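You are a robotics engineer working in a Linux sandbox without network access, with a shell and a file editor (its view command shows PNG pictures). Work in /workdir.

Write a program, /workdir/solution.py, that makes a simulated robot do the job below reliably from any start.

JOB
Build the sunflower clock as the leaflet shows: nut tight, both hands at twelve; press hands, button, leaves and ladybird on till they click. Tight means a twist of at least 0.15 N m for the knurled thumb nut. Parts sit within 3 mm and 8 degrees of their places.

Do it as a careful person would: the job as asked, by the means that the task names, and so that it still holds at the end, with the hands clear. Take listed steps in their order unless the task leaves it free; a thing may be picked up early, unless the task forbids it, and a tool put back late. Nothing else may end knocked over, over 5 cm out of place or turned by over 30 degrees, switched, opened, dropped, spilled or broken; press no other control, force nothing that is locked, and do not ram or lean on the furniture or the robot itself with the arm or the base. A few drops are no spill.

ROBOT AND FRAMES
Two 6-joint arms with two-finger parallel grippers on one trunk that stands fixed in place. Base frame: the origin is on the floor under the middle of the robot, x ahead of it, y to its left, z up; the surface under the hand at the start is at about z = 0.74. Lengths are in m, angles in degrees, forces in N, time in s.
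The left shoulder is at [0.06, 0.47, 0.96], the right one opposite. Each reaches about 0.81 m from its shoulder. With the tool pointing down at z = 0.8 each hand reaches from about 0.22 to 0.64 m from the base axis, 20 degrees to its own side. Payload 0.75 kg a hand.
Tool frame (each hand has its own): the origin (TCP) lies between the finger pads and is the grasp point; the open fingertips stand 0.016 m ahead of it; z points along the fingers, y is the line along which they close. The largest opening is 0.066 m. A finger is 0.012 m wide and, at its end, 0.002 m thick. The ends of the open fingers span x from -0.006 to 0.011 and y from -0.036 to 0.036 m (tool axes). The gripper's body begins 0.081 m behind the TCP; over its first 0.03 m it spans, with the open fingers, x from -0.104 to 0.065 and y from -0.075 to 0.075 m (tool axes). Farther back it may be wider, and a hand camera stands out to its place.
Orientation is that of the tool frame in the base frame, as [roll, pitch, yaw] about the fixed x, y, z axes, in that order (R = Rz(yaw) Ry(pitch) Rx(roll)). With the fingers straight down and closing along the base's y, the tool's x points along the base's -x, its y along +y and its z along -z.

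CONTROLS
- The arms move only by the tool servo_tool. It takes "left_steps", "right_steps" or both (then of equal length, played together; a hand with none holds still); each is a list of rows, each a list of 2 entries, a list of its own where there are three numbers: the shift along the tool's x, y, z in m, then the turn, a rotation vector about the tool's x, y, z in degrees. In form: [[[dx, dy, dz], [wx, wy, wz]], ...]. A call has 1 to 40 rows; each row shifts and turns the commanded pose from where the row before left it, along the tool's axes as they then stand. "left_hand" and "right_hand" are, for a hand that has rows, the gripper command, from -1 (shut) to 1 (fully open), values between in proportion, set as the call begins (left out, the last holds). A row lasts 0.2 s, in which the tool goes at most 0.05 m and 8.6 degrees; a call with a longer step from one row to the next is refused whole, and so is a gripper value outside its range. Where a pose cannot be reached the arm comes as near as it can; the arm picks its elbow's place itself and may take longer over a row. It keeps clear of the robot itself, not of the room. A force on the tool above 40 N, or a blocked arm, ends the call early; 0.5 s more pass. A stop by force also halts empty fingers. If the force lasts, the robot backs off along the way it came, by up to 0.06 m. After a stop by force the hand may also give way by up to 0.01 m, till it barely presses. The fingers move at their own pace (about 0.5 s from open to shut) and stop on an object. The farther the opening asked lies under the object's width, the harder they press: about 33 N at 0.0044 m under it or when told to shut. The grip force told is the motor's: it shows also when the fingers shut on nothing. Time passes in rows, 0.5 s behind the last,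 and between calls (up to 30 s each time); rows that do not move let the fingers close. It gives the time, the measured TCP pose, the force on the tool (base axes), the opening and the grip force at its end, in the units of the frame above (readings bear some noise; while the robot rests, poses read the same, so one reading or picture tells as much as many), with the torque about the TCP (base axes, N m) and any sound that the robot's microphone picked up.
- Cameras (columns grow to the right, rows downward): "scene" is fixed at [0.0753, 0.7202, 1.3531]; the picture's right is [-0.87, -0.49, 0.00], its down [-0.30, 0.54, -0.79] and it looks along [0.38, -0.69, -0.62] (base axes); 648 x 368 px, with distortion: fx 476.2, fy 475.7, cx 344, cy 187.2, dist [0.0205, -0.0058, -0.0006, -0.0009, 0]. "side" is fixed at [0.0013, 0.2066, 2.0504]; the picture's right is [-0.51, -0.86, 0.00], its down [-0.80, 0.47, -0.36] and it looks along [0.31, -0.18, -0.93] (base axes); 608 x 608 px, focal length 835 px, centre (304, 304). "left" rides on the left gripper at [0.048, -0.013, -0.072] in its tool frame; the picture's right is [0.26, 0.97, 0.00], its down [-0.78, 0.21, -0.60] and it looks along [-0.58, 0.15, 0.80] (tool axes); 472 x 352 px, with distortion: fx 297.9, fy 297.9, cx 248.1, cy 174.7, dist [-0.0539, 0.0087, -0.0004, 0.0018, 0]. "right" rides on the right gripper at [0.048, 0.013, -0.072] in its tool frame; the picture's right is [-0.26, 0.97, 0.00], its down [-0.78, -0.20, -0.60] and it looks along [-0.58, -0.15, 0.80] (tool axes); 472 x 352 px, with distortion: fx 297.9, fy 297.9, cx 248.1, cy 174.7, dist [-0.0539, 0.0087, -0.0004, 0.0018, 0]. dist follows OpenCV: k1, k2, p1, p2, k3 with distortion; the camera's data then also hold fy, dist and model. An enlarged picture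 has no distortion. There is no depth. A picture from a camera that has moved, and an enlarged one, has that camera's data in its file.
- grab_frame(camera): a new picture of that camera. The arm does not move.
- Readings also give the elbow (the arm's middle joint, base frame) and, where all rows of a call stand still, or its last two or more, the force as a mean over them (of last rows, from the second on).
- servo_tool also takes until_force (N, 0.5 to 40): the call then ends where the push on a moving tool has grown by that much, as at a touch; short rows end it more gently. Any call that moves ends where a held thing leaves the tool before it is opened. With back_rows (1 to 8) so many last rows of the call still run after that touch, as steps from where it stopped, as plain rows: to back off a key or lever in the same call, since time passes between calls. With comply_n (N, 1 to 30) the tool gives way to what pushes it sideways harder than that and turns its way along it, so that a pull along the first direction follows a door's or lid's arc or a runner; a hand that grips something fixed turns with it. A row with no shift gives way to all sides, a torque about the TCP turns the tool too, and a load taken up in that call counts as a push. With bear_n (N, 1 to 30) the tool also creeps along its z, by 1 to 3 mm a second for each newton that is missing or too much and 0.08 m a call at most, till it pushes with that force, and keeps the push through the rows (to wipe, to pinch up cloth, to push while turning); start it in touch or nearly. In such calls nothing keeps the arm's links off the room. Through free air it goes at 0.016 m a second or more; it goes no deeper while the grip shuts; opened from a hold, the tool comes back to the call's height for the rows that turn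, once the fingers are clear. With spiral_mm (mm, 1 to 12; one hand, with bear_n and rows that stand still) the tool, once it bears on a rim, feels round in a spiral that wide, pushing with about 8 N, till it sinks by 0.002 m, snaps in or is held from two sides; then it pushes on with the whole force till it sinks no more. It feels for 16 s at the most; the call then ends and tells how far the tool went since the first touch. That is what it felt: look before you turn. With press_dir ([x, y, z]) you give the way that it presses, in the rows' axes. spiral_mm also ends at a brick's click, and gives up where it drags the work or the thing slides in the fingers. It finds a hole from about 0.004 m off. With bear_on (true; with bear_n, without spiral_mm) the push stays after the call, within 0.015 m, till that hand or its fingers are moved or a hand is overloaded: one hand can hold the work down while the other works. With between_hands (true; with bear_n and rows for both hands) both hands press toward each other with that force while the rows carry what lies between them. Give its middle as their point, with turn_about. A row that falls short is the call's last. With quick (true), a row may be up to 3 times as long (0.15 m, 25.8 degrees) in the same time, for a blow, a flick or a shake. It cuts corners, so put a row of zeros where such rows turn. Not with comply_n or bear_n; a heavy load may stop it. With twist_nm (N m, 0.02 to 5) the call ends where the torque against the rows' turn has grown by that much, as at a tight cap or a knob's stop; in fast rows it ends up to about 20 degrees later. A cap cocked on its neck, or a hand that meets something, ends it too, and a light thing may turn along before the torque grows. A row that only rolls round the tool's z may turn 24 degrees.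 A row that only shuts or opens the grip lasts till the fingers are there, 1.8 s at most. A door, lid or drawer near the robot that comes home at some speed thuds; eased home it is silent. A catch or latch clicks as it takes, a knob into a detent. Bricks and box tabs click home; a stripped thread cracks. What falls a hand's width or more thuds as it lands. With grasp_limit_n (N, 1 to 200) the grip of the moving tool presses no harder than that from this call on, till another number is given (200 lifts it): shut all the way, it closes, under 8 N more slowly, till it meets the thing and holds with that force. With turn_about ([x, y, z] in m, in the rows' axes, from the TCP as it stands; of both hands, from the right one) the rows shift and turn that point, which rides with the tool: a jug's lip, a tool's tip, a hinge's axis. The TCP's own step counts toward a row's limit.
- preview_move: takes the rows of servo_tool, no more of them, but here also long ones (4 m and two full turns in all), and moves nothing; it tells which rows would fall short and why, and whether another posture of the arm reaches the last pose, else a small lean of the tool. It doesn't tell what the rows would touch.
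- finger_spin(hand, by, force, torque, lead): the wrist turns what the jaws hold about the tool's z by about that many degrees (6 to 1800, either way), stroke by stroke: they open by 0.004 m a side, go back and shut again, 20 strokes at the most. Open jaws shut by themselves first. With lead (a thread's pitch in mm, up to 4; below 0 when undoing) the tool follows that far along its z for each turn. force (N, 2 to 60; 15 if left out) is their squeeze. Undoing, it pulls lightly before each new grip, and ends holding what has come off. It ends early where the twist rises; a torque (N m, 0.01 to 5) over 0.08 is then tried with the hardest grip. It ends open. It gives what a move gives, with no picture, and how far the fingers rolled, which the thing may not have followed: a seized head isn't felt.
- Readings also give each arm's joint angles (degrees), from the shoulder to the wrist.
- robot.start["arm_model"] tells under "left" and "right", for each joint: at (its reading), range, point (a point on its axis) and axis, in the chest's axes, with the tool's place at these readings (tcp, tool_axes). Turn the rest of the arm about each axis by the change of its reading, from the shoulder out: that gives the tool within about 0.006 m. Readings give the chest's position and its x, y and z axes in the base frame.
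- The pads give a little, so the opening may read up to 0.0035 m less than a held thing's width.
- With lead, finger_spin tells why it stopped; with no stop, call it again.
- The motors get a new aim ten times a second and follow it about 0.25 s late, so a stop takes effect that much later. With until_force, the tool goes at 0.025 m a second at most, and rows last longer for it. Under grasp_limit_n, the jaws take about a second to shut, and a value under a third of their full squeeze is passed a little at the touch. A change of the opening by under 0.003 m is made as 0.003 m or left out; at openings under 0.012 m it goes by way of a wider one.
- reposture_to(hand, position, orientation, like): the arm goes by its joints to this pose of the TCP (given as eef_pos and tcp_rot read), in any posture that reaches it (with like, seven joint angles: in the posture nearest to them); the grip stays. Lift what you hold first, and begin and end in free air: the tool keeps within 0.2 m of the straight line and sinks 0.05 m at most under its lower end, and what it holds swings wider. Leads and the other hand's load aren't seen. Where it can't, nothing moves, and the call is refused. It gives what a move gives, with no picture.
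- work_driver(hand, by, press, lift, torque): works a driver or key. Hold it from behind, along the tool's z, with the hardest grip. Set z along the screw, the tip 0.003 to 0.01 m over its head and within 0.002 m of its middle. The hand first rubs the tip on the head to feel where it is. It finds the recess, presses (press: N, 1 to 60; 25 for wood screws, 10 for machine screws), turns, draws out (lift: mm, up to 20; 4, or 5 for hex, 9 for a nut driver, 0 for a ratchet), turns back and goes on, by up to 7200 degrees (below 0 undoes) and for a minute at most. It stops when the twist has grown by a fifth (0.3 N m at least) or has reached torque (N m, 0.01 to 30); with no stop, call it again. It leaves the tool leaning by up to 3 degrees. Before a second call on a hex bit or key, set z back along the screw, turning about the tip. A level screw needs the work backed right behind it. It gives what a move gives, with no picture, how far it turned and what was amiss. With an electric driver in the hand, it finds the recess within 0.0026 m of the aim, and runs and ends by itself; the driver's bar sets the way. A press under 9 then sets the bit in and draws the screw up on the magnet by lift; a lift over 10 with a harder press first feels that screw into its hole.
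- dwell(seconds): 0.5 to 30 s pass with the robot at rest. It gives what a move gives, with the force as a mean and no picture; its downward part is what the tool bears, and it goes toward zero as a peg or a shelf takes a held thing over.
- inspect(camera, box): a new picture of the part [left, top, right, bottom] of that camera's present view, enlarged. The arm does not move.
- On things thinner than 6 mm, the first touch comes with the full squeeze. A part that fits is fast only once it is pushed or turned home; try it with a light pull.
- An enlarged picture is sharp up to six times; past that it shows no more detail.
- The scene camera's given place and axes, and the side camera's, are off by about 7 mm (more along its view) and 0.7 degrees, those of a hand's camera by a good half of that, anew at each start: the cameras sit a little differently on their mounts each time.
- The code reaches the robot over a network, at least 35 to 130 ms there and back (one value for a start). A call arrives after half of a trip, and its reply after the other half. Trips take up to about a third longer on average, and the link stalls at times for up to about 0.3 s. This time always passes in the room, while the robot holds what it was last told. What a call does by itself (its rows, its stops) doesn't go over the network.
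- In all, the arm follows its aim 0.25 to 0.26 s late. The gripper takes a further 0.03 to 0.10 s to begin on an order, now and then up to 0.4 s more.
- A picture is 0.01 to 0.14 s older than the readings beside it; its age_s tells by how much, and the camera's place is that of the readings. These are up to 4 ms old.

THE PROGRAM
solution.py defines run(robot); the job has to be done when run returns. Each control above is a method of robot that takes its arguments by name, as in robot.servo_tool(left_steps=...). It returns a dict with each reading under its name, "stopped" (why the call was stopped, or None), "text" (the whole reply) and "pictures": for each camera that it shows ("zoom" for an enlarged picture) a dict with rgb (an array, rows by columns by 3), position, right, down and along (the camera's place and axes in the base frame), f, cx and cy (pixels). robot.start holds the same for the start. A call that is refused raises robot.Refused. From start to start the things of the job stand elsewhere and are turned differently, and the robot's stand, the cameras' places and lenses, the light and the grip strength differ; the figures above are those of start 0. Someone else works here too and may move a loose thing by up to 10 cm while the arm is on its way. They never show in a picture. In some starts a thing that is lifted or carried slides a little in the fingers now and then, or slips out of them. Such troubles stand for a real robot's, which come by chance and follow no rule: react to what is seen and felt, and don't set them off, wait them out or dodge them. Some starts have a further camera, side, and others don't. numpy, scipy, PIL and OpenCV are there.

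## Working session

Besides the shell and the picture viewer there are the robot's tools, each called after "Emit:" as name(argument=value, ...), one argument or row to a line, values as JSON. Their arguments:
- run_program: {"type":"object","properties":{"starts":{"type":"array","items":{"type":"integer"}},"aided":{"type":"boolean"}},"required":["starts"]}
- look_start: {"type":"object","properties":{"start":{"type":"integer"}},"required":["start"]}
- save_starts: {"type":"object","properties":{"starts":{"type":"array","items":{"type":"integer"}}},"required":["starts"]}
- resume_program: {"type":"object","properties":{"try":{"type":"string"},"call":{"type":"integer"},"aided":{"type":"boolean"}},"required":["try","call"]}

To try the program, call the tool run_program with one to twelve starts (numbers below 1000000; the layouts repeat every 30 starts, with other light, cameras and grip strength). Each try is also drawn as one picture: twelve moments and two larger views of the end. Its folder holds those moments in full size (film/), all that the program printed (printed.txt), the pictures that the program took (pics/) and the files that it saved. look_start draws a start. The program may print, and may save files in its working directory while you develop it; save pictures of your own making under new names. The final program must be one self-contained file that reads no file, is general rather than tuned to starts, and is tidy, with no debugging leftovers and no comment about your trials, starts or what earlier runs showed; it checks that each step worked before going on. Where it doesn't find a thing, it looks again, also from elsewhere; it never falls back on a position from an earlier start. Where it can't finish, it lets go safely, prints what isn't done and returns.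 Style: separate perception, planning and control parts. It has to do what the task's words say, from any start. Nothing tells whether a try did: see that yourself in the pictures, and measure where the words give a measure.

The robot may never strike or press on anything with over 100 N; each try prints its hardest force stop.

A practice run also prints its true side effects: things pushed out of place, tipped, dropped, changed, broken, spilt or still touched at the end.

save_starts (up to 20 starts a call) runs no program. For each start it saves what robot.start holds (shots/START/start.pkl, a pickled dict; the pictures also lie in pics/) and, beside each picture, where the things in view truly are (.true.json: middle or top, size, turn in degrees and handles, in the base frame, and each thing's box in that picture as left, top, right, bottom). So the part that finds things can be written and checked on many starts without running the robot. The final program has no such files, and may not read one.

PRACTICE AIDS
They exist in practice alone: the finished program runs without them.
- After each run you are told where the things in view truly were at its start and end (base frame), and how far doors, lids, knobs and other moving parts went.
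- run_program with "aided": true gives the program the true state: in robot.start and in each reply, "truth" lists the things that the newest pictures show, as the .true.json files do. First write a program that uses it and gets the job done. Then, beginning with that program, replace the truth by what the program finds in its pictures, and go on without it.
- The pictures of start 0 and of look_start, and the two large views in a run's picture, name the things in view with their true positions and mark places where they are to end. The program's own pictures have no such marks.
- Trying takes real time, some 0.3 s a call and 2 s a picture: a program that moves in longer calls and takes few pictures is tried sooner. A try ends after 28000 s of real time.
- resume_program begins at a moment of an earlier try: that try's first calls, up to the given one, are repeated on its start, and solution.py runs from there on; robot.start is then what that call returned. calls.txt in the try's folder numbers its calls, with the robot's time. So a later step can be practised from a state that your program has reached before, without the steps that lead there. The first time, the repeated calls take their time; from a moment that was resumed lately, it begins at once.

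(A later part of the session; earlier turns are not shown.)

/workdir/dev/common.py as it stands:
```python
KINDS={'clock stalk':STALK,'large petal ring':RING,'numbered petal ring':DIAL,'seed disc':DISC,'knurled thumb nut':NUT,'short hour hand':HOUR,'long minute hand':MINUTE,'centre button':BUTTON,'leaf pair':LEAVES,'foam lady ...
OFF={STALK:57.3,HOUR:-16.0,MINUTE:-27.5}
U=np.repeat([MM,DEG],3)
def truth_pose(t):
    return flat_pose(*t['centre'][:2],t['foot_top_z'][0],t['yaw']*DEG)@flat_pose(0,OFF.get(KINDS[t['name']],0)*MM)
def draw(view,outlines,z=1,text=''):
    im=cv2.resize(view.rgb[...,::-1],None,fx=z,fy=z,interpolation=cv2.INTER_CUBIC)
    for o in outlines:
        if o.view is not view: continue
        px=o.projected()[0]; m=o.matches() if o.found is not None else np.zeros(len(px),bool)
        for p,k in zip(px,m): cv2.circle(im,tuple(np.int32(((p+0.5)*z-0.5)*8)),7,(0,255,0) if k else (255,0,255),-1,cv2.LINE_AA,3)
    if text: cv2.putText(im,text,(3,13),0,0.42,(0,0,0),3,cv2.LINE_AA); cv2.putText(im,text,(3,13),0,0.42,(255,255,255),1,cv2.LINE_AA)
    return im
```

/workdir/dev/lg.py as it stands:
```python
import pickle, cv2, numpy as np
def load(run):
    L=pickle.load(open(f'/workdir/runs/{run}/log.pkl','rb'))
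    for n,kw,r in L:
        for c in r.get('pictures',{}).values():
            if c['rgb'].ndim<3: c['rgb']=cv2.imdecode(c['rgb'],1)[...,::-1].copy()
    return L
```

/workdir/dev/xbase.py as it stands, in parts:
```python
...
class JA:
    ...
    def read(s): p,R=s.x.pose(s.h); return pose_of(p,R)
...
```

```bash
cd /workdir; cat src/22_colour.py src/25_scene.py
```

```text
# =============================================================================
# Perception: spotting parts by their colour
# =============================================================================

# Colours as multiples of the table's red, green and blue, which takes out the light and the camera's cast.
COLOURS = {
    'table': [(1, 1, 1), (0.6, 0.6, 0.6)],
    'dark': [(0.15, 0.15, 0.15)],
    'white': [(1.6, 1.75, 1.9)],
    'green': [(0.4, 0.88, 0.69)],
    'orange': [(1.48, 0.95, 0.47)],
    'yellow': [(1.47, 1.34, 0.45)],
    'brown': [(0.69, 0.55, 0.47), (0.45, 0.33, 0.3)],
    'ochre': [(1.14, 1.03, 0.66), (1.55, 1.55, 1.02)],
    'red': [(1.14, 0.4, 0.47)],
    'blue': [(0.34, 0.56, 1.38)],
    'slate': [(0.5, 0.7, 1.0)],
}
PLAIN = ('table', 'dark', 'white')

CELL = 1.5 * MM
MAP_CORNER, MAP_SHAPE = np.array([0.1, -0.5]), (760, 440)


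def cells_of(points):
    """Rows and columns on the map of the table."""
    cells = np.clip(np.round((points[..., :2] - MAP_CORNER) / CELL).astype(int), 0, np.array(MAP_SHAPE[::-1]) - 1)
    return cells[..., 1], cells[..., 0]


def look_up(table_map, points):
    return table_map[cells_of(points)]


def disc_mask(radius):
    return cv2.getStructuringElement(cv2.MORPH_ELLIPSE, (2 * round(radius / CELL) + 1,) * 2)


def colour_features(rgb):
    red, green, blue = np.moveaxis(np.log(np.asarray(rgb, np.float32) + 0.05), -1, 0)
    return np.stack([red - green, blue - green, 0.3 * green], -1)


def table_colour(view):
    """The commonest light colour that the view has where the kit lies."""
    points = [(x, y, TABLE_Z) for x in np.arange(0.28, 0.55, 0.01) for y in np.arange(-0.2, 0.35, 0.01)]
    pixels = view.project(np.array(points))
    colours = view.sample(pixels[view.inside(pixels)][None])[0]
    colours = colours[colours.min(1) > 50]
    features = colour_features(colours / 128)
    alike = norm(features[:, None] - features) < 0.06
    return np.median(colours[alike[alike.sum(1).argmax()]], axis=0)


class ColourView:
    """A view with a colour's name for each pixel."""

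    def __init__(self, view, table):
        self.view = view
        names, samples = zip(*[(name, sample) for name in COLOURS for sample in COLOURS[name]])
        features = colour_features(view.image / table)
        self.names = np.array(names)
        self.labels = np.argmin([((features - f) ** 2).sum(-1) for f in colour_features(samples)], axis=0)

    def mask(self, colours):
        return np.isin(self.names, colours)[self.labels].astype(np.uint8)

    def from_above(self, mask, height):
        """The mask on the map of the table, for things of that height."""
        to_camera = inverse(self.view.frame.world())
        plane = to_camera[:3] @ np.array([[CELL, 0, MAP_CORNER[0]], [0, CELL, MAP_CORNER[1]],
                                          [0, 0, TABLE_Z + height], [0, 0, 1]])
        lens = np.array([[self.view.focal, 0, self.view.centre[0]], [0, self.view.focal, self.view.centre[1]], [0, 0, 1]])
        top = cv2.warpPerspective(mask * np.float32(1), lens @ plane, MAP_SHAPE[::-1],
                                  flags=cv2.INTER_LINEAR | cv2.WARP_INVERSE_MAP)
        rows, columns = np.ogrid[:MAP_SHAPE[0], :MAP_SHAPE[1]]
        depth = plane[2, 0] * columns + plane[2, 1] * rows + plane[2, 2]
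        return ((top > 0.5) & (depth > 0) & (depth < 0.65)).astype(np.uint8)

    def candidates(self, kind, lift=0.0):
        """Poses on the table where, that far above it, the part's colour has about its shape; the best first."""
        top = self.from_above(self.mask(kind.colours), lift + 0.8 * kind.solids[0].top)
        stencils = stencils_of(kind)
        reach = len(stencils[0][1]) // 2
        area = (stencils[0][1] > 0).sum()
        count, _, boxes, _ = cv2.connectedComponentsWithStats(cv2.dilate(top, disc_mask(CELL)))
        padded = np.pad(np.float32(top), 2 * reach)
        found = []
        for left, upper, width, height, size in boxes[1:]:
            if size > 0.45 * area:
                margin = reach // 3
                window = padded[upper + reach - margin:upper + height + 3 * reach + margin,
                                left + reach - margin:left + width + 3 * reach + margin]
                peaks = [(*cv2.minMaxLoc(cv2.matchTemplate(window, stencil, cv2.TM_CCORR))[1::2], yaw)
                         for yaw, stencil in stencils]
                merit, cell, yaw = max(peaks)
                place = MAP_CORNER + (np.add(cell, (left, upper)) - margin) * CELL
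                found.append((merit, flat_pose(*place, TABLE_Z, yaw)))
        paper = cv2.blur(np.float32(self.from_above(self.mask(['white']), 0)), (35, 35))
        return [pose for merit, pose in sorted(found, key=lambda item: -item[0])
                if merit > 0.35 and look_up(paper, pose[:3, 3]) < 0.35]

    def share(self, body, colours, hiders):
        """How much of the body's visible top has one of the colours."""
        points = apply(body.frame.world(), body.kind.skin)
        pixels = self.view.project(points)
        shown = self.view.inside(pixels) & ~hidden(points, self.view.eye(), hiders)
        columns, rows = np.round(pixels[shown]).astype(int).T
        return self.mask(colours)[rows, columns].sum() / max(shown.sum(), len(points) / 8)


@functools.lru_cache(maxsize=None)
def stencils_of(kind):
    """For some turns of the part, weights that count for its footprint and against what lies round it."""
    reach = int((norm(kind.skin[:, :2]).max() + 10 * MM) / CELL)
    grid = np.dstack([*np.meshgrid(*[np.arange(-reach, reach + 1) * CELL] * 2), np.full((2 * reach + 1,) * 2, MM)])
    period = 30 if len(kind.lookalikes) > 1 else kind.period
    stencils = []
    for yaw in np.arange(0, max(period, 1), min(10, max(period, 1) / 6 if period else 10)) * DEG:
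        points = apply(flat_pose(0, 0, 0, -yaw), grid)
        inside = np.any([solid.contains(points) for solid in kind.solids], axis=0).astype(np.uint8)
        around = cv2.dilate(inside, disc_mask(8 * MM)) - cv2.dilate(inside, disc_mask(2 * MM))
        stencils.append((yaw, np.float32(inside / inside.sum() - around / around.sum())))
    return stencils


# =============================================================================
# Perception: what is where
# =============================================================================

class Part(Body):
    """A part of the kit. Its frame rides on nothing while it lies loose, else on a hand or on the stalk."""
    NOWHERE = pose_of((0, 0, -1))

    def __init__(self, kind):
        super().__init__(kind.solids, Frame(self.NOWHERE))
        self.kind = kind
        self.certainty = 0.0
        self.clicked = False

    @property
    def pose(self):
        return self.frame.world()

    @property
    def loose(self):
        return self.frame.parent is None

    @property
    def seated(self):
        return self.frame.anchor is not None

    def forget(self):
        self.frame.attach(None)
        self.frame.local, self.certainty = self.NOWHERE, 0.0

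    def lay_flat(self):
        self.frame.attach(None)
        self.frame.local = flat_pose(*self.pose[:2, 3], TABLE_Z, yaw_of(self.pose))

    def on_post(self, height):
        """Its pose on the stalk at that height, if it is centred and level."""
        return flat_pose(*self.kind.seat_pose()[:2, 3], height, yaw_of(self.frame.local))

    def swivels(self):
        """Starts for a fit, in case a part with a hub has turned about that: its hub alone would bear a wrong turn out."""
        angles = np.setdiff1d(np.arange(-36, 37, 6), 0) if self.kind.has_hub else ()
        return [{self.frame: self.frame.local @ flat_pose(0, 0, 0, angle * DEG)} for angle in angles]

    def check_seat(self):
        """Counts the part as seated if it sits on its post as the leaflet shows, and returns that."""
        kind, pose, home = self.kind, self.frame.local, self.on_post(self.kind.rest * MM)
        offset = (pose - home)[:3, 3] / MM
        sits = (norm(offset[:2]) < 2.2 and -2.5 < offset[2] < (0.7 if kind.clicks and not self.clicked else 1.8)
                and abs(kind.misturn(yaw_of(pose))) < 7 * DEG and tilt_of(pose) < (3.5 if self.radius > 0.025 else 7) * DEG)
        self.frame.anchor = home if sits else None
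        return sits


def is_askew(pose):
    return tilt_of(pose) > 4 * DEG


def is_aloft(pose):
    """Whether a loose part at that pose lies on or against another thing."""
    return pose[2, 3] > TABLE_Z + 5 * MM or is_askew(pose)


def along_sight(eye, point, height):
    """The point at that height above the table that lies behind or before the given one."""
    return eye + (point - eye) * (TABLE_Z + height - eye[2]) / (point[2] - eye[2])


@dataclass
class Sighting:
    """Where a hand saw a loose part."""
    arm: object
    joints: np.ndarray
    part: Part
    relative: np.ndarray    # the part's pose in the tool's frame
    certainty: float
    maybe_aloft: bool

    def pose(self, bias):
        return self.arm.kinematics.pose(self.joints + bias) @ self.relative

    def place(self):
        """The part's pose. One that lies on the table is where the line of sight meets that."""
        pose = self.pose(self.arm.bias)
        if self.maybe_aloft and is_aloft(pose):
            return pose
        eye = apply(pose @ inverse(self.relative), self.arm.camera.local[:3, 3])
        return flat_pose(*along_sight(eye, pose[:3, 3], 0), yaw_of(pose))


def joint_biases(arms, sightings):
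    """How far each joint's reading is off, so that all sightings of a part have it flat on the table, at one place."""
    parts = list(dict.fromkeys(sighting.part for sighting in sightings))
    noise = np.r_[1.5, 1.5, 1, 0.5, 0.5, 0.3] * np.repeat([MM, DEG], 3)

    def residuals(values):
        biases, places = dict(zip(arms, values[:12].reshape(2, 6))), dict(zip(parts, values[12:].reshape(-1, 3)))
        misses = []
        for sighting in sightings:
            pose, (x, y, yaw) = sighting.pose(biases[sighting.arm]), places[sighting.part]
            misses.append(np.r_[pose[:3, 3] - (x, y, TABLE_Z), pose[:2, 2], wrap(yaw_of(pose) - yaw, 30 * DEG)] / noise)
        return np.r_[np.ravel(misses), values[:12] / np.radians(np.tile([2, 1, 2, 3, 3, 4], 2))]

    values = np.r_[arms[0].bias, arms[1].bias, np.ravel([(*p.pose[:2, 3], yaw_of(p.pose)) for p in parts])]
    for loss in ('soft_l1', 'cauchy'):
        values = least_squares(residuals, values, loss=loss, f_scale=1.5, x_scale=0.01, max_nfev=15).x
    return values[:12].reshape(2, 6)


def surroundings(parts, margin):
    hull = np.vstack([part.world_hull() for part in parts])
    return np.vstack([hull + margin * heading(angle) for angle in np.arange(4) * np.pi / 2])


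def perches(base):
    """Level poses, spread over the top of a part."""
    return [pose_of(top) for top in {tuple(np.round(top / 0.014)): top for top in apply(base.pose, base.kind.skin)}.values()]


def slants(part, pose, eye):
    """Poses in which the part looks about as it does in the given one: nearer or farther, level or leaning."""
    leans = [np.eye(3), *(turn(14 * DEG * heading(angle)) for angle in np.arange(6) * np.pi / 3)]
    return [pose_of(along_sight(eye, apply(pose, part.middle), height), lean @ pose[:3, :3]) @ pose_of(-part.middle)
            for height, lean in itertools.product(np.arange(0.015, 0.1, 0.02), leans)]


def lying(shift, turn_by):
    """The slack of a thing that lies flat."""
    return [shift, shift, 1e-3, 1e-3, 1e-3, turn_by]


def floating(shift, turn_by):
    return [shift] * 3 + [turn_by] * 3


TOOL_SLACK = floating(1.5, 0.4)
SEAT_SLACK = [0.3, 0.3, 0.1, 0.1, 0.1, 1]


class Scene:
    """The parts and the other things on the table, as the hands' cameras show them."""

    def __init__(self, arms):
        self.arms = arms
        self.parts = {kind: Part(kind) for kind in KIT}
        self.stalk = self.parts[STALK]
        self.table_colours = {}
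        self.sightings, self.glances = [], []
        self.biases_known = False
        self.strangers = np.zeros((0, 2))

    def known(self):
        return [part for part in self.parts.values() if part.certainty]

    def hiders(self):
        return [*self.known(), *(body for arm in self.arms for body in arm.bodies)]

    def riding(self, frame):
        return [part for part in self.parts.values() if part.frame.parent is frame]

    def group(self, part):
        """The part and what is seated on it."""
        return [part, *(rider for rider in self.riding(part.frame) if rider.seated)]

    def is_past(self, part, gate):
        """Whether the part has surely gone over the gate of its post at that height."""
        pose = inverse(self.stalk.pose) @ part.pose
        lifted_side = pose[2, 3] + 0.15 * part.radius * tilt_of(pose)
        return (lifted_side < gate - part.kind.bite * MM and tilt_of(pose) < 12 * DEG
                and norm((pose - part.kind.seat_pose())[:2, 3]) < 4.5 * MM)

    def is_round_post(self, part):
        """Whether the part lies so near the axis of its post that this must go through its hole."""
        pose = inverse(self.stalk.pose) @ part.pose
        return part.certainty > 0 and norm((pose - part.kind.seat_pose())[:2, 3]) < max(0.2 * part.radius, 7 * MM)

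    def colour_view(self, arm, view):
        if arm not in self.table_colours:
            self.table_colours[arm] = table_colour(view)
        return ColourView(view, self.table_colours[arm])

    def calibrate(self, arm, slack):
        """Finds how the camera sits on the hand from where it sees the fingers."""
        fingers = list(arm.fingers.values())
        view = arm.picture()
        fit = Fit([view], [fingers], self.hiders(), {arm.camera: floating(slack, 0.1 * slack)})
        if slack > 1:
            fit.catch(0.012, 0).refine((20, 12, 8))
        return fit.refine((5, 3, 2)).keep(0.75)

    # -- finding things -----------------------------------------------------------------------------------------------

    def forget_loose(self):
        """Forgets the loose parts. The stalk, which others may hide, counts as lying where it did till it is seen."""
        self.sightings, self.glances = [], []
        self.stalk.certainty = min(self.stalk.certainty, 0.3)
        for part in self.parts.values():
            if part.loose and part is not self.stalk:
                part.forget()

    def review_clock(self):
        """Counts parts that lie round their posts as brought there. If the clock does not look as it should, and no
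        nut holds it together, its parts may have been knocked off their seats.
        """
        for kind in STEPS:
            if self.parts[kind].loose and self.is_round_post(self.parts[kind]):
                self.parts[kind].frame.attach(self.stalk.frame)
        if self.stalk in self.doubtful() and self.parts[NUT].loose:
            for rider in self.riding(self.stalk.frame):
                rider.frame.anchor = None

    def doubtful(self):
        return [part for part in self.parts.values() if part.loose and part.certainty < 0.7]

    def spot(self, arm):
        """Looks for the loose parts in what the hand's camera shows now, and keeps the likeliest place of each."""
        colours = self.colour_view(arm, arm.picture())
        self.glances.append((arm, arm.joints, colours))
        for part in sorted(self.parts.values(), key=lambda part: -part.radius):
            for pose in self.candidates(part, colours) if part.loose else ():
                wanted = self.is_landmark(part) and norm(pose[:3, 3] - part.pose[:3, 3]) < 0.05
                if (wanted or part.certainty < 0.85) and not self.taken(pose[:3, 3], part):
                    self.examine(arm, part, pose)

    def spot_aloft(self, arm):
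        """Looks for doubtful parts on or against others: by their colour and, as brass hardly shows on yellow, by edges."""
        for part in self.doubtful():
            if self.riding(part.frame):
                continue
            colours = self.colour_view(arm, arm.picture())
            searches = [slants(part, shifted(pose, 0.03 * UP), colours.view.eye())
                        for pose in colours.candidates(part.kind, 0.03)[:2]]
            if 'ochre' in part.kind.colours:
                searches += [perches(base) for base in self.known() if base.radius > 0.025]
            for poses in searches:
                if part in self.doubtful():
                    self.try_poses(arm, part, poses)

    def try_poses(self, arm, part, poses):
        """Fits the part from each of these poses, and examines the best outcome."""
        before, hiders, trials = part.frame.local, [*{*self.hiders(), part}], []
        view = arm.picture(np.vstack([apply(pose, part.hull) for pose in poses]))
        for pose in poses:
            part.frame.local = pose
            fit = Fit([view], [[part]], hiders, {part.frame: floating(8, 8)}).catch(0.012).refine((10, 6, 3))
            trials.append((fit.agreement([part]), part.pose))
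        part.frame.local = before
        agreement, pose = max(trials, key=lambda trial: trial[0])
        if agreement > 0.45:
            self.examine(arm, part, pose, maybe_aloft=True)

    def candidates(self, part, colours):
        """Where the part may lie. A stalk that bears petals shows by them, and its turn by the green of its stem."""
        group = self.group(part)
        if len(group) == 1:
            return colours.candidates(part.kind)[:3]
        petals, before, turns = RING if self.parts[DIAL].loose else DIAL, part.frame.local, []
        for pose, other in itertools.product(colours.candidates(petals, petals.rest * MM)[:2], (np.eye(4), *PETAL_TURNS)):
            part.frame.local = pose @ other
            turns.append((colours.share(part, part.kind.colours, [*self.hiders(), *group]), part.pose))
        part.frame.local = before
        return [pose for green, pose in sorted(turns, key=lambda item: -item[0])[:2] if green > 0.3]

    def is_landmark(self, part):
        """Whether sightings of the part are to tell the joints' biases."""
        return part.radius > 0.05 and not self.biases_known

    def taken(self, point, asker):
        """Whether a surely known part covers that point of the table."""
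        return any(norm(apply(part.pose, part.kind.skin)[:, :2] - point[:2]).min() < 6 * MM for part in self.known()
                   if part.certainty > 0.75 and self.stalk not in (part, asker) and part is not asker)

    def examine(self, arm, part, pose, maybe_aloft=False):
        """Takes the part to lie near that pose, if an enlarged picture bears that out better than its last place."""
        before, group = part.frame.local, self.group(part)
        part.frame.local = pose
        view = arm.picture(surroundings(group, 0.015))
        hiders = [*{*self.hiders(), *group}]
        rise, lean = (8, 8) if maybe_aloft else (6, 3) if self.is_landmark(part) else (1, 0.2)
        slack = {part.frame: [10, 10, rise, lean, lean, 10]}
        Fit([view], [group], hiders, slack).catch(0.012).refine((14, 10, 6, 4))
        clear = self.choose_turn(view, part, hiders)
        fit = Fit([view], [group], hiders, slack).refine((4, 2))
        whole = sum(len(Outline(view, body, [part, *self.riding(part.frame)]).points) for body in group)
        shown = fit.support(group, view)[1] / max(whole, 1)
        colour = self.colour_view(arm, view).share(part, part.kind.colours, hiders)
        certainty = fit.agreement(group) * min(1, 0.3 + shown) * min(1, 0.4 + colour) * (1 if clear else 0.65)
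        relative, part.frame.local = inverse(arm.pose) @ part.pose, before
        if certainty > 0.5:
            self.add(Sighting(arm, arm.joints, part, relative, certainty, maybe_aloft))

    def choose_turn(self, view, part, hiders):
        """Gives the part that one of its lookalike poses which clearly fits best; returns whether there is one."""
        trials, found, group = [], part.pose, self.group(part)
        for other in (np.eye(4), *part.kind.lookalikes):
            part.frame.local = found @ other
            fit = Fit([view], [group], hiders, {part.frame: lying(3, 3)}).refine((6, 3))
            trials.append((fit.agreement(group), part.pose))
        (best, pose), *others = sorted(trials, key=lambda trial: -trial[0])
        clear = all(best - agreement > 0.02 for agreement, _ in others)
        part.frame.local = pose if clear else found
        return clear

    def add(self, sighting):
        """Places each part by its best sighting, with the joints' biases that fit the landmarks best."""
        self.sightings.append(sighting)
        self.place_sighted()
        sure = [seen for seen in self.sightings if self.is_landmark(seen.part) and seen.certainty > 0.7
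                and norm(seen.place()[:3, 3] - seen.part.pose[:3, 3]) < 0.05]
        if any(seen is sighting for seen in sure):
            for arm, bias in zip(self.arms, joint_biases(self.arms, sure)):
                arm.reset(bias)
            self.place_sighted()

    def place_sighted(self):
        for sighting in sorted(self.sightings, key=lambda sighting: sighting.certainty):
            sighting.part.frame.local, sighting.part.certainty = sighting.place(), sighting.certainty

    def map_strangers(self):
        """Notes where coloured things stand that are no part of the kit."""
        vivid, bare = np.zeros(MAP_SHAPE, bool), np.zeros(MAP_SHAPE, bool)
        while self.glances:
            arm, joints, colours = self.glances.pop()
            colours.view.frame = Frame(arm.kinematics.pose(joints + arm.bias) @ arm.camera.local)
            mask = 1 - colours.mask(PLAIN)
            _, blobs = cv2.connectedComponents(mask)
            pixels = colours.view.project(np.vstack([apply(p.pose, p.kind.skin) for p in self.known()]))
            columns, rows = np.round(pixels[colours.view.inside(pixels)]).astype(int).T
            mask[np.isin(blobs, blobs[rows, columns])] = 0
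            vivid |= cv2.morphologyEx(colours.from_above(mask, 0), cv2.MORPH_OPEN, disc_mask(5 * MM)) > 0
            bare |= cv2.erode(colours.from_above(colours.mask(['table']), 0), disc_mask(8 * MM)) > 0
        self.strangers = MAP_CORNER + np.argwhere((vivid & ~bare)[::3, ::3])[:, ::-1] * 3 * CELL

    # -- measuring things that are about where they are expected ------------------------------------------------------

    def sight(self, arm, part, doubt, slack=None, tool_slack=TOOL_SLACK):
        """Measures a resting part, which may be that far off, and the hand's pose with it."""
        if part.frame.parent is self.stalk.frame:
            return self.sight(arm, self.stalk, doubt) and self.find_on_post([arm], part)
        group = self.group(part)
        view = arm.picture(surroundings(group, doubt + 5 * MM))
        slacks = {part.frame: slack or (floating if is_aloft(part.pose) else lying)(doubt / MM, 3), arm.tool: tool_slack}
        return Fit([view], [group], self.hiders(), slacks).solve(doubt, 8 * DEG).keep(0.5 if len(group) == 1 else 0.45)

    def keeps_turn(self, arm, part):
        """Whether a part that has just been measured lies the way round that it was taken to."""
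        before = part.pose
        if part.loose and part.kind.lookalikes:
            self.choose_turn(arm.picture(surroundings([part], 5 * MM)), part, self.hiders())
        return abs(yaw_of(inverse(before) @ part.pose)) < 15 * DEG

    def sight_held(self, arm, part, doubt):
        """Measures how a part sits in the hand. One view hardly tells its depth, so that is left to its swing."""
        group = self.group(part)
        view = arm.picture(surroundings(group, doubt + 3 * MM))
        slack = floating(doubt / MM, 1.5 * doubt / MM)
        slack[2] = 0.15 + slack[3] * DEG * norm(part.frame.local[:3, 3] - FINGERTIPS) / MM
        fit = Fit([view], [group], self.hiders(), {part.frame: slack}).solve(doubt, 8 * DEG, further=part.swivels())
        return fit.keep(0.5 if part.kind.period else 0.4)

    def watch(self, arms, part, slack, guesses=()):
        """Measures a part against the clock, from the hand that handles it and maybe from the side.

        Returns the hands whose pictures bear the result out, each with how well it does so for the part.
        """
        if self.stalk.loose:
            self.stalk.lay_flat()
        clock = [built for built in self.group(self.stalk) if built is not part]
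        post = self.stalk.pose @ part.kind.seat_pose()
        around = apply(post, np.c_[circle(0.032, 8), np.zeros(8)])
        near = [point + offset for point in (post[:3, 3], part.pose[:3, 3]) for offset in (-0.015 * UP, 0.02 * UP)]
        crops = np.vstack([around, around - 0.02 * UP, surroundings([part], 3 * MM)]), np.vstack([around, near])
        views = {arm: arm.picture(crop) for arm, crop in zip(arms, crops)}
        slacks = {**{built.frame: SEAT_SLACK for built in clock}, **{arm.tool: TOOL_SLACK for arm in arms},
                  self.stalk.frame: [1, 1, 0.2, 0.3, 0.3, 0.7], part.frame: slack}
        starts = [{part.frame: guess} for guess in guesses]
        for witnesses in dict.fromkeys([tuple(arms), *zip(arms)]):
            fit = Fit([views[arm] for arm in witnesses], [[part], clock], self.hiders(), slacks)
            if fit.solve(5 * MM, starts=starts, further=part.swivels()).keep(0.45):
                return {arm: fit.support([part], views[arm])[0] for arm in witnesses}
        return {}

    def find_on_post(self, arms, part):
        """Measures a part that is left on its post: it rests on its seat, is caught above that, or hangs askew."""
        last, anchor = part.frame.local, part.frame.anchor
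        caught = [part.on_post(gate * MM) for gate in part.kind.gates if gate < part.kind.tip]
        part.frame.local = part.frame.anchor = part.on_post(part.kind.rest * MM)
        witnesses = self.watch(arms, part, [0.5, 0.5, 10, 3, 3, 3], [last, *caught])
        if not witnesses or (part.radius > 0.05 and is_askew(part.frame.local)):
            part.frame.local, part.frame.anchor = part.frame.local if witnesses else last, None
            witnesses = self.watch(arms, part, floating(5, 6)) or witnesses
        part.frame.anchor = anchor
        return witnesses
```

View /workdir/runs/037_start74/film.png

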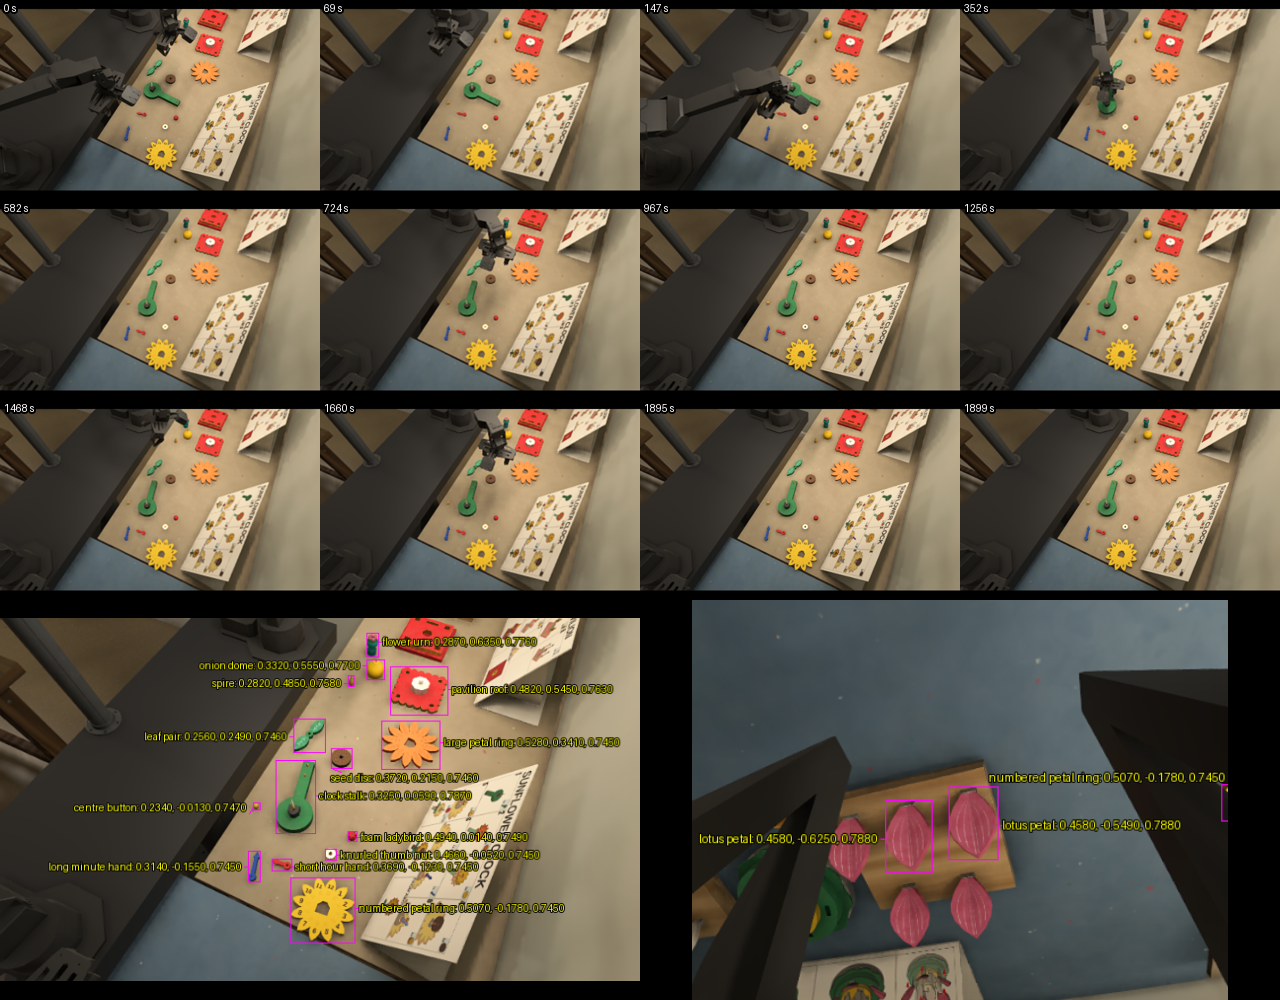

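```bash
cd /workdir; ls runs/037_start74/ | head -20; ls runs/037_start74/pics | head -40; sed -n 1,40p runs/037_start74/log.txt | cut -c1-200; cat src/20_track.py
```

```text
calls.txt
film
film.png
log.txt
moves.pkl
ov
pics
printed.txt
rec
solution.py
000_left.json
000_left.png
000_right.json
000_right.png
000_scene.json
000_scene.png
000_side.json
000_side.png
003_zoom.json
003_zoom.png
007_zoom.json
007_zoom.png
010_zoom.json
010_zoom.png
013_zoom.json
013_zoom.png
022_zoom.json
022_zoom.png
025_zoom.json
025_zoom.png
027_zoom.json
027_zoom.png
029_zoom.json
029_zoom.png
031_zoom.json
031_zoom.png
034_zoom.json
034_zoom.png
036_zoom.json
036_zoom.png
038_zoom.json
038_zoom.png
040_zoom.json
040_zoom.png
043_zoom.json
043_zoom.png
045_zoom.json
045_zoom.png
048_zoom.json
048_zoom.png
[1]   . servo_ l 2 {'left_hand': 1.0} t 1.50 F [0.5, -0.5, 0.5] [0.42, -0.29, 0.27] M [-0.03, 0.04, 0.03] gap 66.00  
[3]   ~ calibrate_f 0.93 tries 2
[4]   . servo_ l 2 {'left_hand': -0.24} t 4.10 F [-1.7, 0.6, -0.2] [-0.42, 0.62, -0.56] M [-0.04, 0.0, -0.01] gap 25.20  
[6]   ~ calibrate_f 0.95 tries 1
[7]   . servo_ r 2 {'right_hand': 1.0} t 6.40 F [-0.8, 0.7, -0.6] [-0.08, 0.28, 0.04] M [-0.05, 0.03, 0.01] gap 66.00  
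[9]   ~ calibrate_f 0.98 tries 2
[10]   . servo_ r 2 {'right_hand': -0.24} t 8.90 F [0.3, 0.5, 0.5] [0.03, 0.02, 0.15] M [-0.06, 0.03, 0.02] gap 25.20  
[12]   ~ calibrate_f 0.99 tries 1
[12] >> survey
[13]   . servo_ l 11  t 13.00 F [0.4, -0.5, -1.6]  M [-0.03, -0.1, 0.01] gap 25.20  
[14]   . servo_ l 2 {'left_hand': 1.0} t 14.20 F [0.5, -0.7, -1.6] [0.51, -0.2, -2.2] M [0.04, -0.11, 0.01] gap 66.00  
[15]   . servo_ r 12  t 17.30 F [-3.3, 1.3, -1.2]  M [0.03, -0.12, 0.01] gap 25.20  
[16]   . servo_ r 2 {'right_hand': 1.0} t 19.00 F [-2.0, -0.2, -1.6] [-2.05, 0.43, -1.49] M [0.03, -0.09, 0.01] gap 66.00  
[17]   . servo_ l 9  t 21.50 F [-3.3, 1.9, -2.1]  M [0.01, -0.07, 0.01] gap 66.00  
[40]   . servo_ l 7  t 38.70 F [3.0, -2.1, 1.2]  M [-0.05, -0.12, 0.01] gap 66.00  
[65]   . servo_ l 7  t 57.10 F [-1.4, 4.1, -1.5]  M [-0.07, -0.07, 0.03] gap 66.00  
[88]   . servo_ l 6  t 74.20 F [-4.7, 4.8, -1.8]  M [-0.07, -0.05, 0.01] gap 66.00  
[103]   . servo_ l 15  t 87.80 F [5.5, -4.9, 0.1]  M [0.08, 0.12, 0.02] gap 66.00  
[114]   . servo_ l 14  t 98.70 F [0.5, -0.6, 1.8]  M [0.14, 0.03, -0.03] gap 66.00  
[125]   . servo_ l 6  t 108.10 F [1.2, -3.3, 0.7]  M [-0.11, -0.04, 0.01] gap 66.00  
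[140]   . servo_ l 11  t 121.70 F [-3.1, 0.0, -2.5]  M [-0.02, -0.08, 0.03] gap 66.00  
[141]   . servo_ r 9  t 124.10 F [-4.2, -2.3, -1.9]  M [0.02, -0.15, 0.01] gap 66.00  
[146]   . servo_ r 7  t 129.00 F [1.7, 1.8, 1.4]  M [0.08, -0.1, 0.0] gap 66.00  
[151]   . servo_ r 7  t 134.30 F [-2.3, -2.8, -1.4]  M [0.09, -0.1, -0.04] gap 66.00  
[158]   . servo_ r 6  t 140.90 F [-5.1, -6.0, -2.6]  M [0.08, -0.07, -0.03] gap 66.00  
[167]   . servo_ r 15  t 150.40 F [5.6, 5.3, 1.8]  M [-0.05, 0.16, -0.02] gap 66.00  
[178]   . servo_ r 14  t 162.30 F [0.5, 0.0, 2.0]  M [-0.12, 0.06, 0.01] gap 66.00  
[187]   . servo_ r 6  t 170.20 F [2.5, 3.6, 0.1]  M [0.15, -0.04, -0.03] gap 66.00  
[200]   . servo_ r 11  t 182.90 F [-2.8, 0.5, -1.7]  M [0.04, -0.15, -0.03] gap 66.00  
[201]   . servo_ l 4  t 184.30 F [-2.5, 1.3, -1.2]  M [0.12, 0.07, 0.0] gap 66.00  
[210]   . servo_ l 12  t 192.80 F [-2.1, 2.0, -1.2]  M [0.08, 0.1, -0.01] gap 66.00  
[223]   . servo_ l 13  t 205.30 F [-5.6, 6.1, -2.3]  M [0.04, 0.07, -0.01] gap 66.00  
[234]   . servo_ l 9  t 215.30 F [2.7, -7.0, 1.2]  M [-0.09, -0.07, 0.02] gap 66.00  
[245]   . servo_ l 18  t 227.60 F [2.5, -2.8, -0.2]  M [0.02, 0.06, 0.03] gap 66.00  
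[260]   . servo_ l 9  t 241.90 F [-2.3, 0.3, -1.8]  M [-0.02, -0.08, 0.0] gap 66.00  
[261]   . servo_ r 4  t 243.30 F [-3.2, -1.6, -1.4]  M [-0.06, 0.1, 0.07] gap 66.00  
[264]   . servo_ r 11  t 247.60 F [-2.8, -2.9, -1.0]  M [-0.11, 0.03, 0.02] gap 66.00  
[269]   . servo_ r 12  t 253.70 F [-6.1, -5.0, -2.4]  M [0.08, -0.04, 0.02] gap 66.00  
[276]   . servo_ r 9  t 261.10 F [2.6, 7.2, 2.2]  M [0.12, -0.11, -0.02] gap 66.00  
[285]   . servo_ r 18  t 271.80 F [2.9, 3.4, 0.5]  M [-0.04, 0.11, -0.02] gap 66.00  


# =============================================================================
# Perception: fitting shapes to the edges in pictures
# =============================================================================

class Frame:
    """A pose relative to a parent frame. An anchor is a pose that the frame is known to stay near."""

    def __init__(self, local, parent=None):
        self.local, self.parent, self.anchor = local, parent, None

    def world(self):
        return self.local if self.parent is None else self.parent.world() @ self.local

    def chain(self):
        return [self] + (self.parent.chain() if self.parent else [])

    def attach(self, parent):
        """Makes the frame ride on another one, or on none, from where it is."""
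        self.local = self.world() if parent is None else inverse(parent.world()) @ self.world()
        self.parent, self.anchor = parent, None


class Body:
    """Solids that ride on a frame."""

    def __init__(self, solids, frame):
        self.solids, self.frame = solids, frame
        self.hull = np.vstack([solid.hull_points() for solid in solids])
        self.middle = (self.hull.min(0) + self.hull.max(0)) / 2
        self.radius = norm(self.hull - self.middle).max()

    def world_hull(self):
        return apply(self.frame.world(), self.hull)

    def hides(self, points, eye):
        """Which of the world points the body hides from the eye."""
        to_body = inverse(self.frame.world())
        points, eye = apply(to_body, points), apply(to_body, eye)
        near = np.flatnonzero(norm(np.cross(unit(points - eye), self.middle - eye)) < self.radius)
        result = np.zeros(len(points), bool)
        if len(near):
            result[near] = np.any([solid.hides(points[near], eye) for solid in self.solids], axis=0)
        return result


def balance(normals):
    """Weights, summing to one, under which edges of a rare direction count as much as those of a common one."""
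    weights = (normals @ np.linalg.inv(normals.T @ normals + 15 * np.eye(2)) * normals).sum(1)
    return weights / max(weights.sum(), 1e-9)


def hidden(points, eye, bodies):
    return np.any([body.hides(points, eye) for body in bodies], axis=0)


class View:
    """An enlarged picture, which has no distortion, and the frame of the camera that took it."""

    def __init__(self, picture, frame):
        self.rgb = np.asarray(picture['rgb'])
        self.image = cv2.GaussianBlur(self.rgb.astype(np.float32), (0, 0), 0.7)
        self.focal = float(picture['f'])
        self.centre = np.array([picture['cx'], picture['cy']], float) - 0.5
        self.size = np.array(self.rgb.shape[1::-1])
        self.frame = frame
        self.fields = {}

    def eye(self):
        return self.frame.world()[:3, 3]

    def project(self, points):
        local = apply(inverse(self.frame.world()), points)
        return self.centre + self.focal * local[..., :2] / np.maximum(local[..., 2:], 1e-3)

    def inside(self, pixels, margin=0):
        return ((pixels >= margin) & (pixels <= self.size - 1 - margin)).all(-1)

    def scale_at(self, point):
        """Pixels per metre."""
        return self.focal / max(norm(point - self.eye()), 0.03)

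    def sample(self, pixels):
        pixels = np.ascontiguousarray(pixels, np.float32)
        return cv2.remap(self.image, pixels[..., 0], pixels[..., 1], cv2.INTER_LINEAR, borderMode=cv2.BORDER_REPLICATE)

    def edge_fields(self, shrink, border):
        """For eight directions, how clearly each pixel of the shrunk picture lies on an edge across that direction."""
        if (shrink, border) not in self.fields:
            image = cv2.resize(self.image, None, fx=1 / shrink, fy=1 / shrink, interpolation=cv2.INTER_AREA)
            image = cv2.GaussianBlur(image, (0, 0), 0.8)
            dx, dy = (cv2.Sobel(image, cv2.CV_32F, a, 1 - a, scale=1 / 8) for a in (1, 0))
            xx, xy, yy = (dx * dx).sum(2), (dx * dy).sum(2), (dy * dy).sum(2)
            fields = []
            for angle in np.arange(8) * np.pi / 8:
                across = np.cos(angle) ** 2 * xx + np.sin(2 * angle) * xy + np.sin(angle) ** 2 * yy
                field = across / (xx + yy + 1) * np.sqrt(np.maximum(across, 0) / (xx + yy + 150))
                fields.append(np.pad(np.float32(field), border))
            self.fields[shrink, border] = fields
        return self.fields[shrink, border]

    def best_place(self, pixels, normals, reach, zoom, spin):
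        """The points as they lie best on edges, when shifted by up to reach pixels, zoomed and spun by up to that much."""
        shrink = max(1.5, round(reach / 18, 1))
        span = int(np.ceil(reach / shrink))
        fields = self.edge_fields(shrink, 2 * span)
        every = max(1, len(pixels) // 120)
        angles, weights = np.arctan2(normals[::every, 1], normals[::every, 0]), balance(normals)[::every]
        bins = np.round(angles / np.pi * len(fields)).astype(int) % len(fields)
        middle = pixels.mean(0)
        spokes = (pixels - middle) @ [1, 1j]
        pitch = 2.5 * shrink / np.abs(spokes).max()
        grid = np.arange(-span, span + 1) / span
        nearness = 1 - 0.1 * (grid[:, None] ** 2 + grid ** 2)
        trials = []
        for a, b in itertools.product(*(np.linspace(-1, 1, 2 * n + 1) if n else [0] for n in
                                        (min(round(zoom / pitch), 5), min(round(spin / pitch), 5)))):
            moved = spokes * np.exp(a * zoom + 1j * b * spin)
            moved = middle + np.c_[moved.real, moved.imag]
            cells = np.round((moved[::every] + 0.5) / shrink - 0.5).astype(int) + span
            cells = np.clip(cells, 0, np.array(fields[0].shape[::-1]) - 2 * span - 1)
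            windows = np.array([fields[k][y:y + 2 * span + 1, x:x + 2 * span + 1] for k, (x, y) in zip(bins, cells)])
            total = nearness * np.tensordot(np.float32(weights), windows, 1)
            y, x = np.unravel_index(total.argmax(), total.shape)
            trials.append((total.max() * (1 - 0.05 * (a * a + b * b)), moved + (np.array([x, y]) - span) * shrink))
        return max(trials, key=lambda trial: trial[0])[1]


class Outline:
    """The edge points of one body that one view shows, and where the picture has them."""
    SPACING = 4.0
    MIN_CONTRAST = 3.5

    def __init__(self, view, body, hiders):
        self.view, self.body = view, body
        pose, eye = body.frame.world(), view.eye()
        self.scale = view.scale_at(apply(pose, body.middle))
        spacing = max(self.SPACING / self.scale, 0.3 * MM)
        edges = [solid.edges(apply(inverse(pose), eye), spacing) for solid in body.solids]
        points, tangents = (np.vstack(e) for e in zip(*edges))
        world = apply(pose, points)
        self.kept = np.flatnonzero(view.inside(view.project(world), 3))
        self.kept = self.kept[~hidden(world[self.kept], eye, hiders)]
        self.points, self.tangents = points[self.kept], tangents[self.kept]
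        self.targets = self.normals = self.found = None

    def projected(self):
        pose = self.body.frame.world()
        pixels = self.view.project(apply(pose, self.points))
        ways = unit(self.view.project(apply(pose, self.points + 1e-4 * self.tangents)) - pixels)
        return pixels, ways[:, ::-1] * [1, -1]

    def search(self, reach):
        """Looks along each normal, so many pixels far, for the nearest clear edge that runs the right way."""
        pixels, self.normals = self.projected()
        offsets = np.arange(-np.ceil(reach) - 2, np.ceil(reach) + 2.1, 0.5)
        lines = pixels[:, None] + offsets[None, :, None] * self.normals[:, None]
        sideways = 1.2 * (self.normals[:, ::-1] * [1, -1])[:, None]
        left, middle, right = (self.view.sample(lines + k * sideways) for k in (-1, 0, 1))
        profile = (left + middle + right) / 3
        across = norm(profile[:, 4:] - profile[:, :-4]) / 2
        lengthwise = norm(right - left)[:, 2:-2] / 2.4
        offsets = offsets[2:-2]
        before, peak, after = across[:, :-2], across[:, 1:-1], across[:, 2:]
        good = (peak >= before) & (peak > after) & (peak > self.MIN_CONTRAST) & (lengthwise[:, 1:-1] < 0.6 * peak + 1)
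        merit = good * np.sqrt(np.minimum(peak, 30)) * np.exp(-(offsets[1:-1] / reach) ** 2)
        rows, best = np.arange(len(pixels)), merit.argmax(1)
        before, peak, after = before[rows, best], peak[rows, best], after[rows, best]
        offset = offsets[1:-1][best] + 0.25 * (before - after) / np.minimum(before - 2 * peak + after, -1e-6)
        self.found = merit[rows, best] > 0
        self.targets = pixels + np.where(self.found, offset, 0)[:, None] * self.normals

    def residuals(self):
        pixels = self.view.project(apply(self.body.frame.world(), self.points))
        return ((self.targets - pixels) * self.normals).sum(1)

    def jacobians(self, free):
        """For each free frame, how far a step of it moves the points along their normals, in pixels."""
        camera = self.view.frame.world()
        world = apply(self.body.frame.world(), self.points)
        local = apply(inverse(camera), world)
        depth = local[:, 2:]
        pull = np.c_[self.normals, -(self.normals * local[:, :2]).sum(1, keepdims=True) / depth]
        pull = pull * self.view.focal / depth @ camera[:3, :3].T
        on_body, on_camera = self.body.frame.chain(), self.view.frame.chain()
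        for frame in on_body + on_camera:
            sign = (frame in on_body) - (frame in on_camera)
            if sign and frame in free:
                pose = frame.world()
                yield frame, sign * np.c_[pull @ pose[:3, :3], np.cross(world - pose[:3, 3], pull) @ pose[:3, :3]]

    def noise(self):
        """How far off, in pixels, a rightly matched point may lie."""
        return np.hypot(0.5, 0.05 * MM * self.scale)

    def matches(self):
        return self.found & (np.abs(self.residuals()) < 2 * self.noise())


class Fit:
    """Moves free frames until the edges of the tracked bodies lie on those in the views.

    The bodies come in groups that keep together. Each free frame has a slack: how far it may be from its anchor, or
    else from where it was, in mm and degrees along its own axes.
    """

    def __init__(self, views, groups, hiders, slack):
        self.views, self.groups, self.hiders = views, groups, hiders
        self.before = {frame: frame.local for frame in slack}
        self.priors = {frame: frame.local if frame.anchor is None else frame.anchor for frame in slack}
        self.slots = {frame: slice(6 * k, 6 * k + 6) for k, frame in enumerate(slack)}
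        self.stiffness = np.concatenate([np.repeat([MM, DEG], 3) * slack[frame] for frame in slack]) ** -2.0
        self.outlines = []

    def visible(self, views, bodies):
        outlines = [Outline(view, body, self.hiders) for view in views for body in bodies]
        return [outline for outline in outlines if len(outline.points) >= 6]

    def catch(self, reach, spin=4 * DEG):
        """Brings each group within a few pixels of where the views show it, from that far off."""
        caught, farthest = [], 0
        for view, group in itertools.product(self.views, self.groups):
            outlines = self.visible([view], group)
            if sum(len(outline.points) for outline in outlines) < 20:
                continue
            pixels, normals = (np.vstack(values) for values in zip(*(outline.projected() for outline in outlines)))
            reach_pixels = reach * outlines[0].scale
            targets = view.best_place(pixels, normals, reach_pixels, reach_pixels / view.focal, spin)
            farthest = max(farthest, norm(targets - pixels).max())
            for outline in outlines:
                count = len(outline.points)
                outline.normals, outline.found = outline.projected()[1], np.ones(count, bool)
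                outline.targets, targets = targets[:count], targets[count:]
            caught += outlines
        for softness in np.geomspace(farthest + 3, 3, 5):
            self.step(caught, softness)
        return self

    def refine(self, reaches=(10, 6, 3, 2)):
        """Searches for the edges, so many pixels far in each round, and closes in on them."""
        for reach in reaches:
            self.outlines = self.visible(self.views, sum(self.groups, []))
            for outline in self.outlines:
                outline.search(max(reach, 3 * outline.noise()))
            for softness in (reach / 2, reach / 3, reach / 4):
                self.step(self.outlines, softness)
        return self

    def solve(self, reach, spin=4 * DEG, starts=(), further=()):
        """Tries from where things are expected and from the starts, then from further starts and from farther off,
        till every view bears every group out. A start has some frames expected at other poses. The best try stays.
        """
        tries, priors = [], self.priors
        for begins, far, enough in ((({}, *starts), 0, 0.62), (further, 0, 0.62), ([{}], reach, 0.5), ([{}], 2 * reach, 0)):
            for begin in begins:
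                self.place({**self.before, **begin})
                self.priors = {**priors, **begin}
                if far:
                    self.catch(far, spin)
                shares = self.refine((9, 6, 3, 2)).shares() or [0]
                merit = (np.mean(shares) + min(shares)) / 2 - 0.02 * bool(tries)
                tries.append((merit, min(shares), {frame: frame.local for frame in self.before}, self.outlines))
            _, worst, poses, self.outlines = max(tries, key=lambda attempt: attempt[0])
            if worst >= enough:
                break
        self.place(poses)
        return self

    def step(self, outlines, softness):
        """One robust Gauss-Newton step."""
        normal = np.diag(self.stiffness)
        gradient = -self.stiffness * np.concatenate([step_between(p, frame.local) for frame, p in self.priors.items()])
        for outline in outlines:
            residuals = outline.residuals()
            spread = max(outline.noise(), softness)
            weights = outline.found / (1 + (residuals / (1.5 * spread)) ** 2) ** 2 / (2 * min(spread, 3)) ** 2
            rows = np.zeros((len(residuals), len(gradient)))
            for frame, block in outline.jacobians(self.slots):
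                rows[:, self.slots[frame]] = block
            normal += rows.T @ (rows * weights[:, None])
            gradient += rows.T @ (weights * residuals)
        step = np.linalg.solve(normal, gradient)
        for frame, slot in self.slots.items():
            frame.local = nudge(frame.local, step[slot])

    def support(self, group, view):
        """The share of the group's edge points that the view bears out, and their number."""
        outlines = [outline for outline in self.outlines if outline.body in group and outline.view is view]
        if not outlines:
            return 0.0, 0
        matches = np.concatenate([outline.matches() for outline in outlines])
        return matches @ balance(np.vstack([outline.normals for outline in outlines])), len(matches)

    def shares(self):
        supports = [self.support(group, view) for view, group in itertools.product(self.views, self.groups)]
        return [share for share, count in supports if count >= 30]

    def agreement(self, group):
        """How well the views bear the group out; little where they hardly show it."""
        shares, counts = np.array([self.support(group, view) for view in self.views]).T
        weights = np.minimum(counts, 100)
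        return shares @ weights / max(weights.sum(), 20)

    def keep(self, least=0.5):
        """Whether the pictures bear out every group; if not, the frames go back to where they were."""
        kept = (all(self.agreement(group) >= least for group in self.groups)
                and all(share >= 0.6 * least for share in self.shares()))
        if not kept:
            self.place(self.before)
        return kept

    @staticmethod
    def place(poses):
        for frame, pose in poses.items():
            frame.local = pose
```

```bash
cd /workdir; cat dev/nw.py; cat > tmp/c1.py <<'E'
exec(open('/workdir/dev/nw.py').read())
import json,glob
from PIL import Image
run='runs/037_start74/pics/'
print(sorted(glob.glob(run+'0[0-9][0-9]_zoom.png'))[:40])
E
grep -n "inspect" runs/037_start74/calls.txt | head -40 | cut -c1-160
```

```text
import sys,json,pickle,glob; sys.path.insert(0,'/workdir/dev')
from lg import *; from mont import montage
for f in sorted(glob.glob('/workdir/src/*.py')): exec(compile(open(f).read(),f,'exec'))
exec(open('/workdir/dev/common.py').read())
np.set_printoptions(precision=2,suppress=True,linewidth=200)
def layout(s):
    T={}
    for f in glob.glob(f'/workdir/shots/{s%30}/pics/*.true.json'):
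        d=json.load(open(f))
        for t in (d if isinstance(d,list) else d.get('things',d)): T[t['name']]=t
    return T
def undist(c):
    K=np.array([[c['f'],0,c['cx']-0.5],[0,c.get('fy',c['f']),c['cy']-0.5],[0,0,1]]); K2=K.copy(); K2[1,1]=c['f']
    d=dict(c); d['rgb']=cv2.undistort(c['rgb'],K,np.array(c['dist']),None,K2); return d
class Fake:
    Refused=KeyError
    def __init__(s,n): s.start=pickle.load(open(f'/workdir/shots/{n}/start.pkl','rb'))
exec(open('/workdir/dev/hook.py').read())
import os
Dev.log=sys.stdout; OVS=[]
def _overlay(fit,label): OVS.append(_picture(fit,label))
_note=Arm.note
Arm.note=lambda s,r: r and _note(s,r)
class Replay:
    Refused=KeyError
    def __init__(s,shots): s.shots=[dict(p,rgb=cv2.imdecode(p['rgb'],1)) if 'rgb' in p else p for p in shots]; s.k=0
    def dwell(s,**kw):
        if 'rgb' in s.shots[s.k]: return None
        s.k+=1; return s.shots[s.k-1]
    def inspect(s,**kw): s.k+=1; return {'pictures':{'zoom':s.shots[s.k-1]}}
def record(path):
    name,state,shots,truth=pickle.load(open(path,'rb')); r=Replay(shots); scene,a,k=loads(state,r)
    return name,scene,a,k,r,truth
def replay(path):
    name,scene,a,k,r,truth=record(path); return getattr(scene,name)(*a,**k),scene,a
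def recs(run,pat='*'): return sorted(glob.glob(f'/workdir/runs/{run}/rec/{pat}.pkl'))
class Cropper:
    """Answers inspect from one recorded full picture."""
    def __init__(s): s.shot=None
    def dwell(s,**kw): return None
    def inspect(s,camera,box):
        p=dict(s.shot); H,W=p['rgb'].shape[:2]; l,t,r,b=box; z=min(W/(r-l),H/(b-t))
        p['rgb']=cv2.warpAffine(p['rgb'],np.array([[z,0,(0.5-l)*z-0.5],[0,z,(0.5-t)*z-0.5]]),(int((r-l)*z),int((b-t)*z)),flags=cv2.INTER_CUBIC)
        p.update(f=p['f']*z,cx=(p['cx']-l)*z,cy=(p['cy']-t)*z); return {'pictures':{'zoom':p}}
3:3 2.8 s inspect
6:6 5.3 s inspect
9:9 7.6 s inspect
12:12 10.1 s inspect
19:19 22.7 s inspect
21:21 24.5 s inspect
23:23 25.9 s inspect
25:25 27.3 s inspect
27:27 28.6 s inspect
29:29 29.9 s inspect
31:31 31.3 s inspect
33:33 32.6 s inspect
35:35 33.9 s inspect
37:37 35.3 s inspect
39:39 36.6 s inspect
42:42 40.0 s inspect
44:44 41.4 s inspect
46:46 42.9 s inspect
48:48 44.3 s inspect
50:50 45.7 s inspect
52:52 47.0 s inspect
54:54 48.3 s inspect
56:56 49.6 s inspect
58:58 51.0 s inspect
60:60 52.3 s inspect
62:62 53.6 s inspect
64:64 55.0 s inspect
67:67 58.4 s inspect
69:69 59.8 s inspect
71:71 61.3 s inspect
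73:73 62.8 s inspect
75:75 64.2 s inspect
77:77 65.5 s inspect
79:79 66.9 s inspect
81:81 68.3 s inspect
83:83 69.6 s inspect
85:85 71.0 s inspect
87:87 72.3 s inspect
90:90 75.5 s inspect
92:92 76.9 s inspect
```

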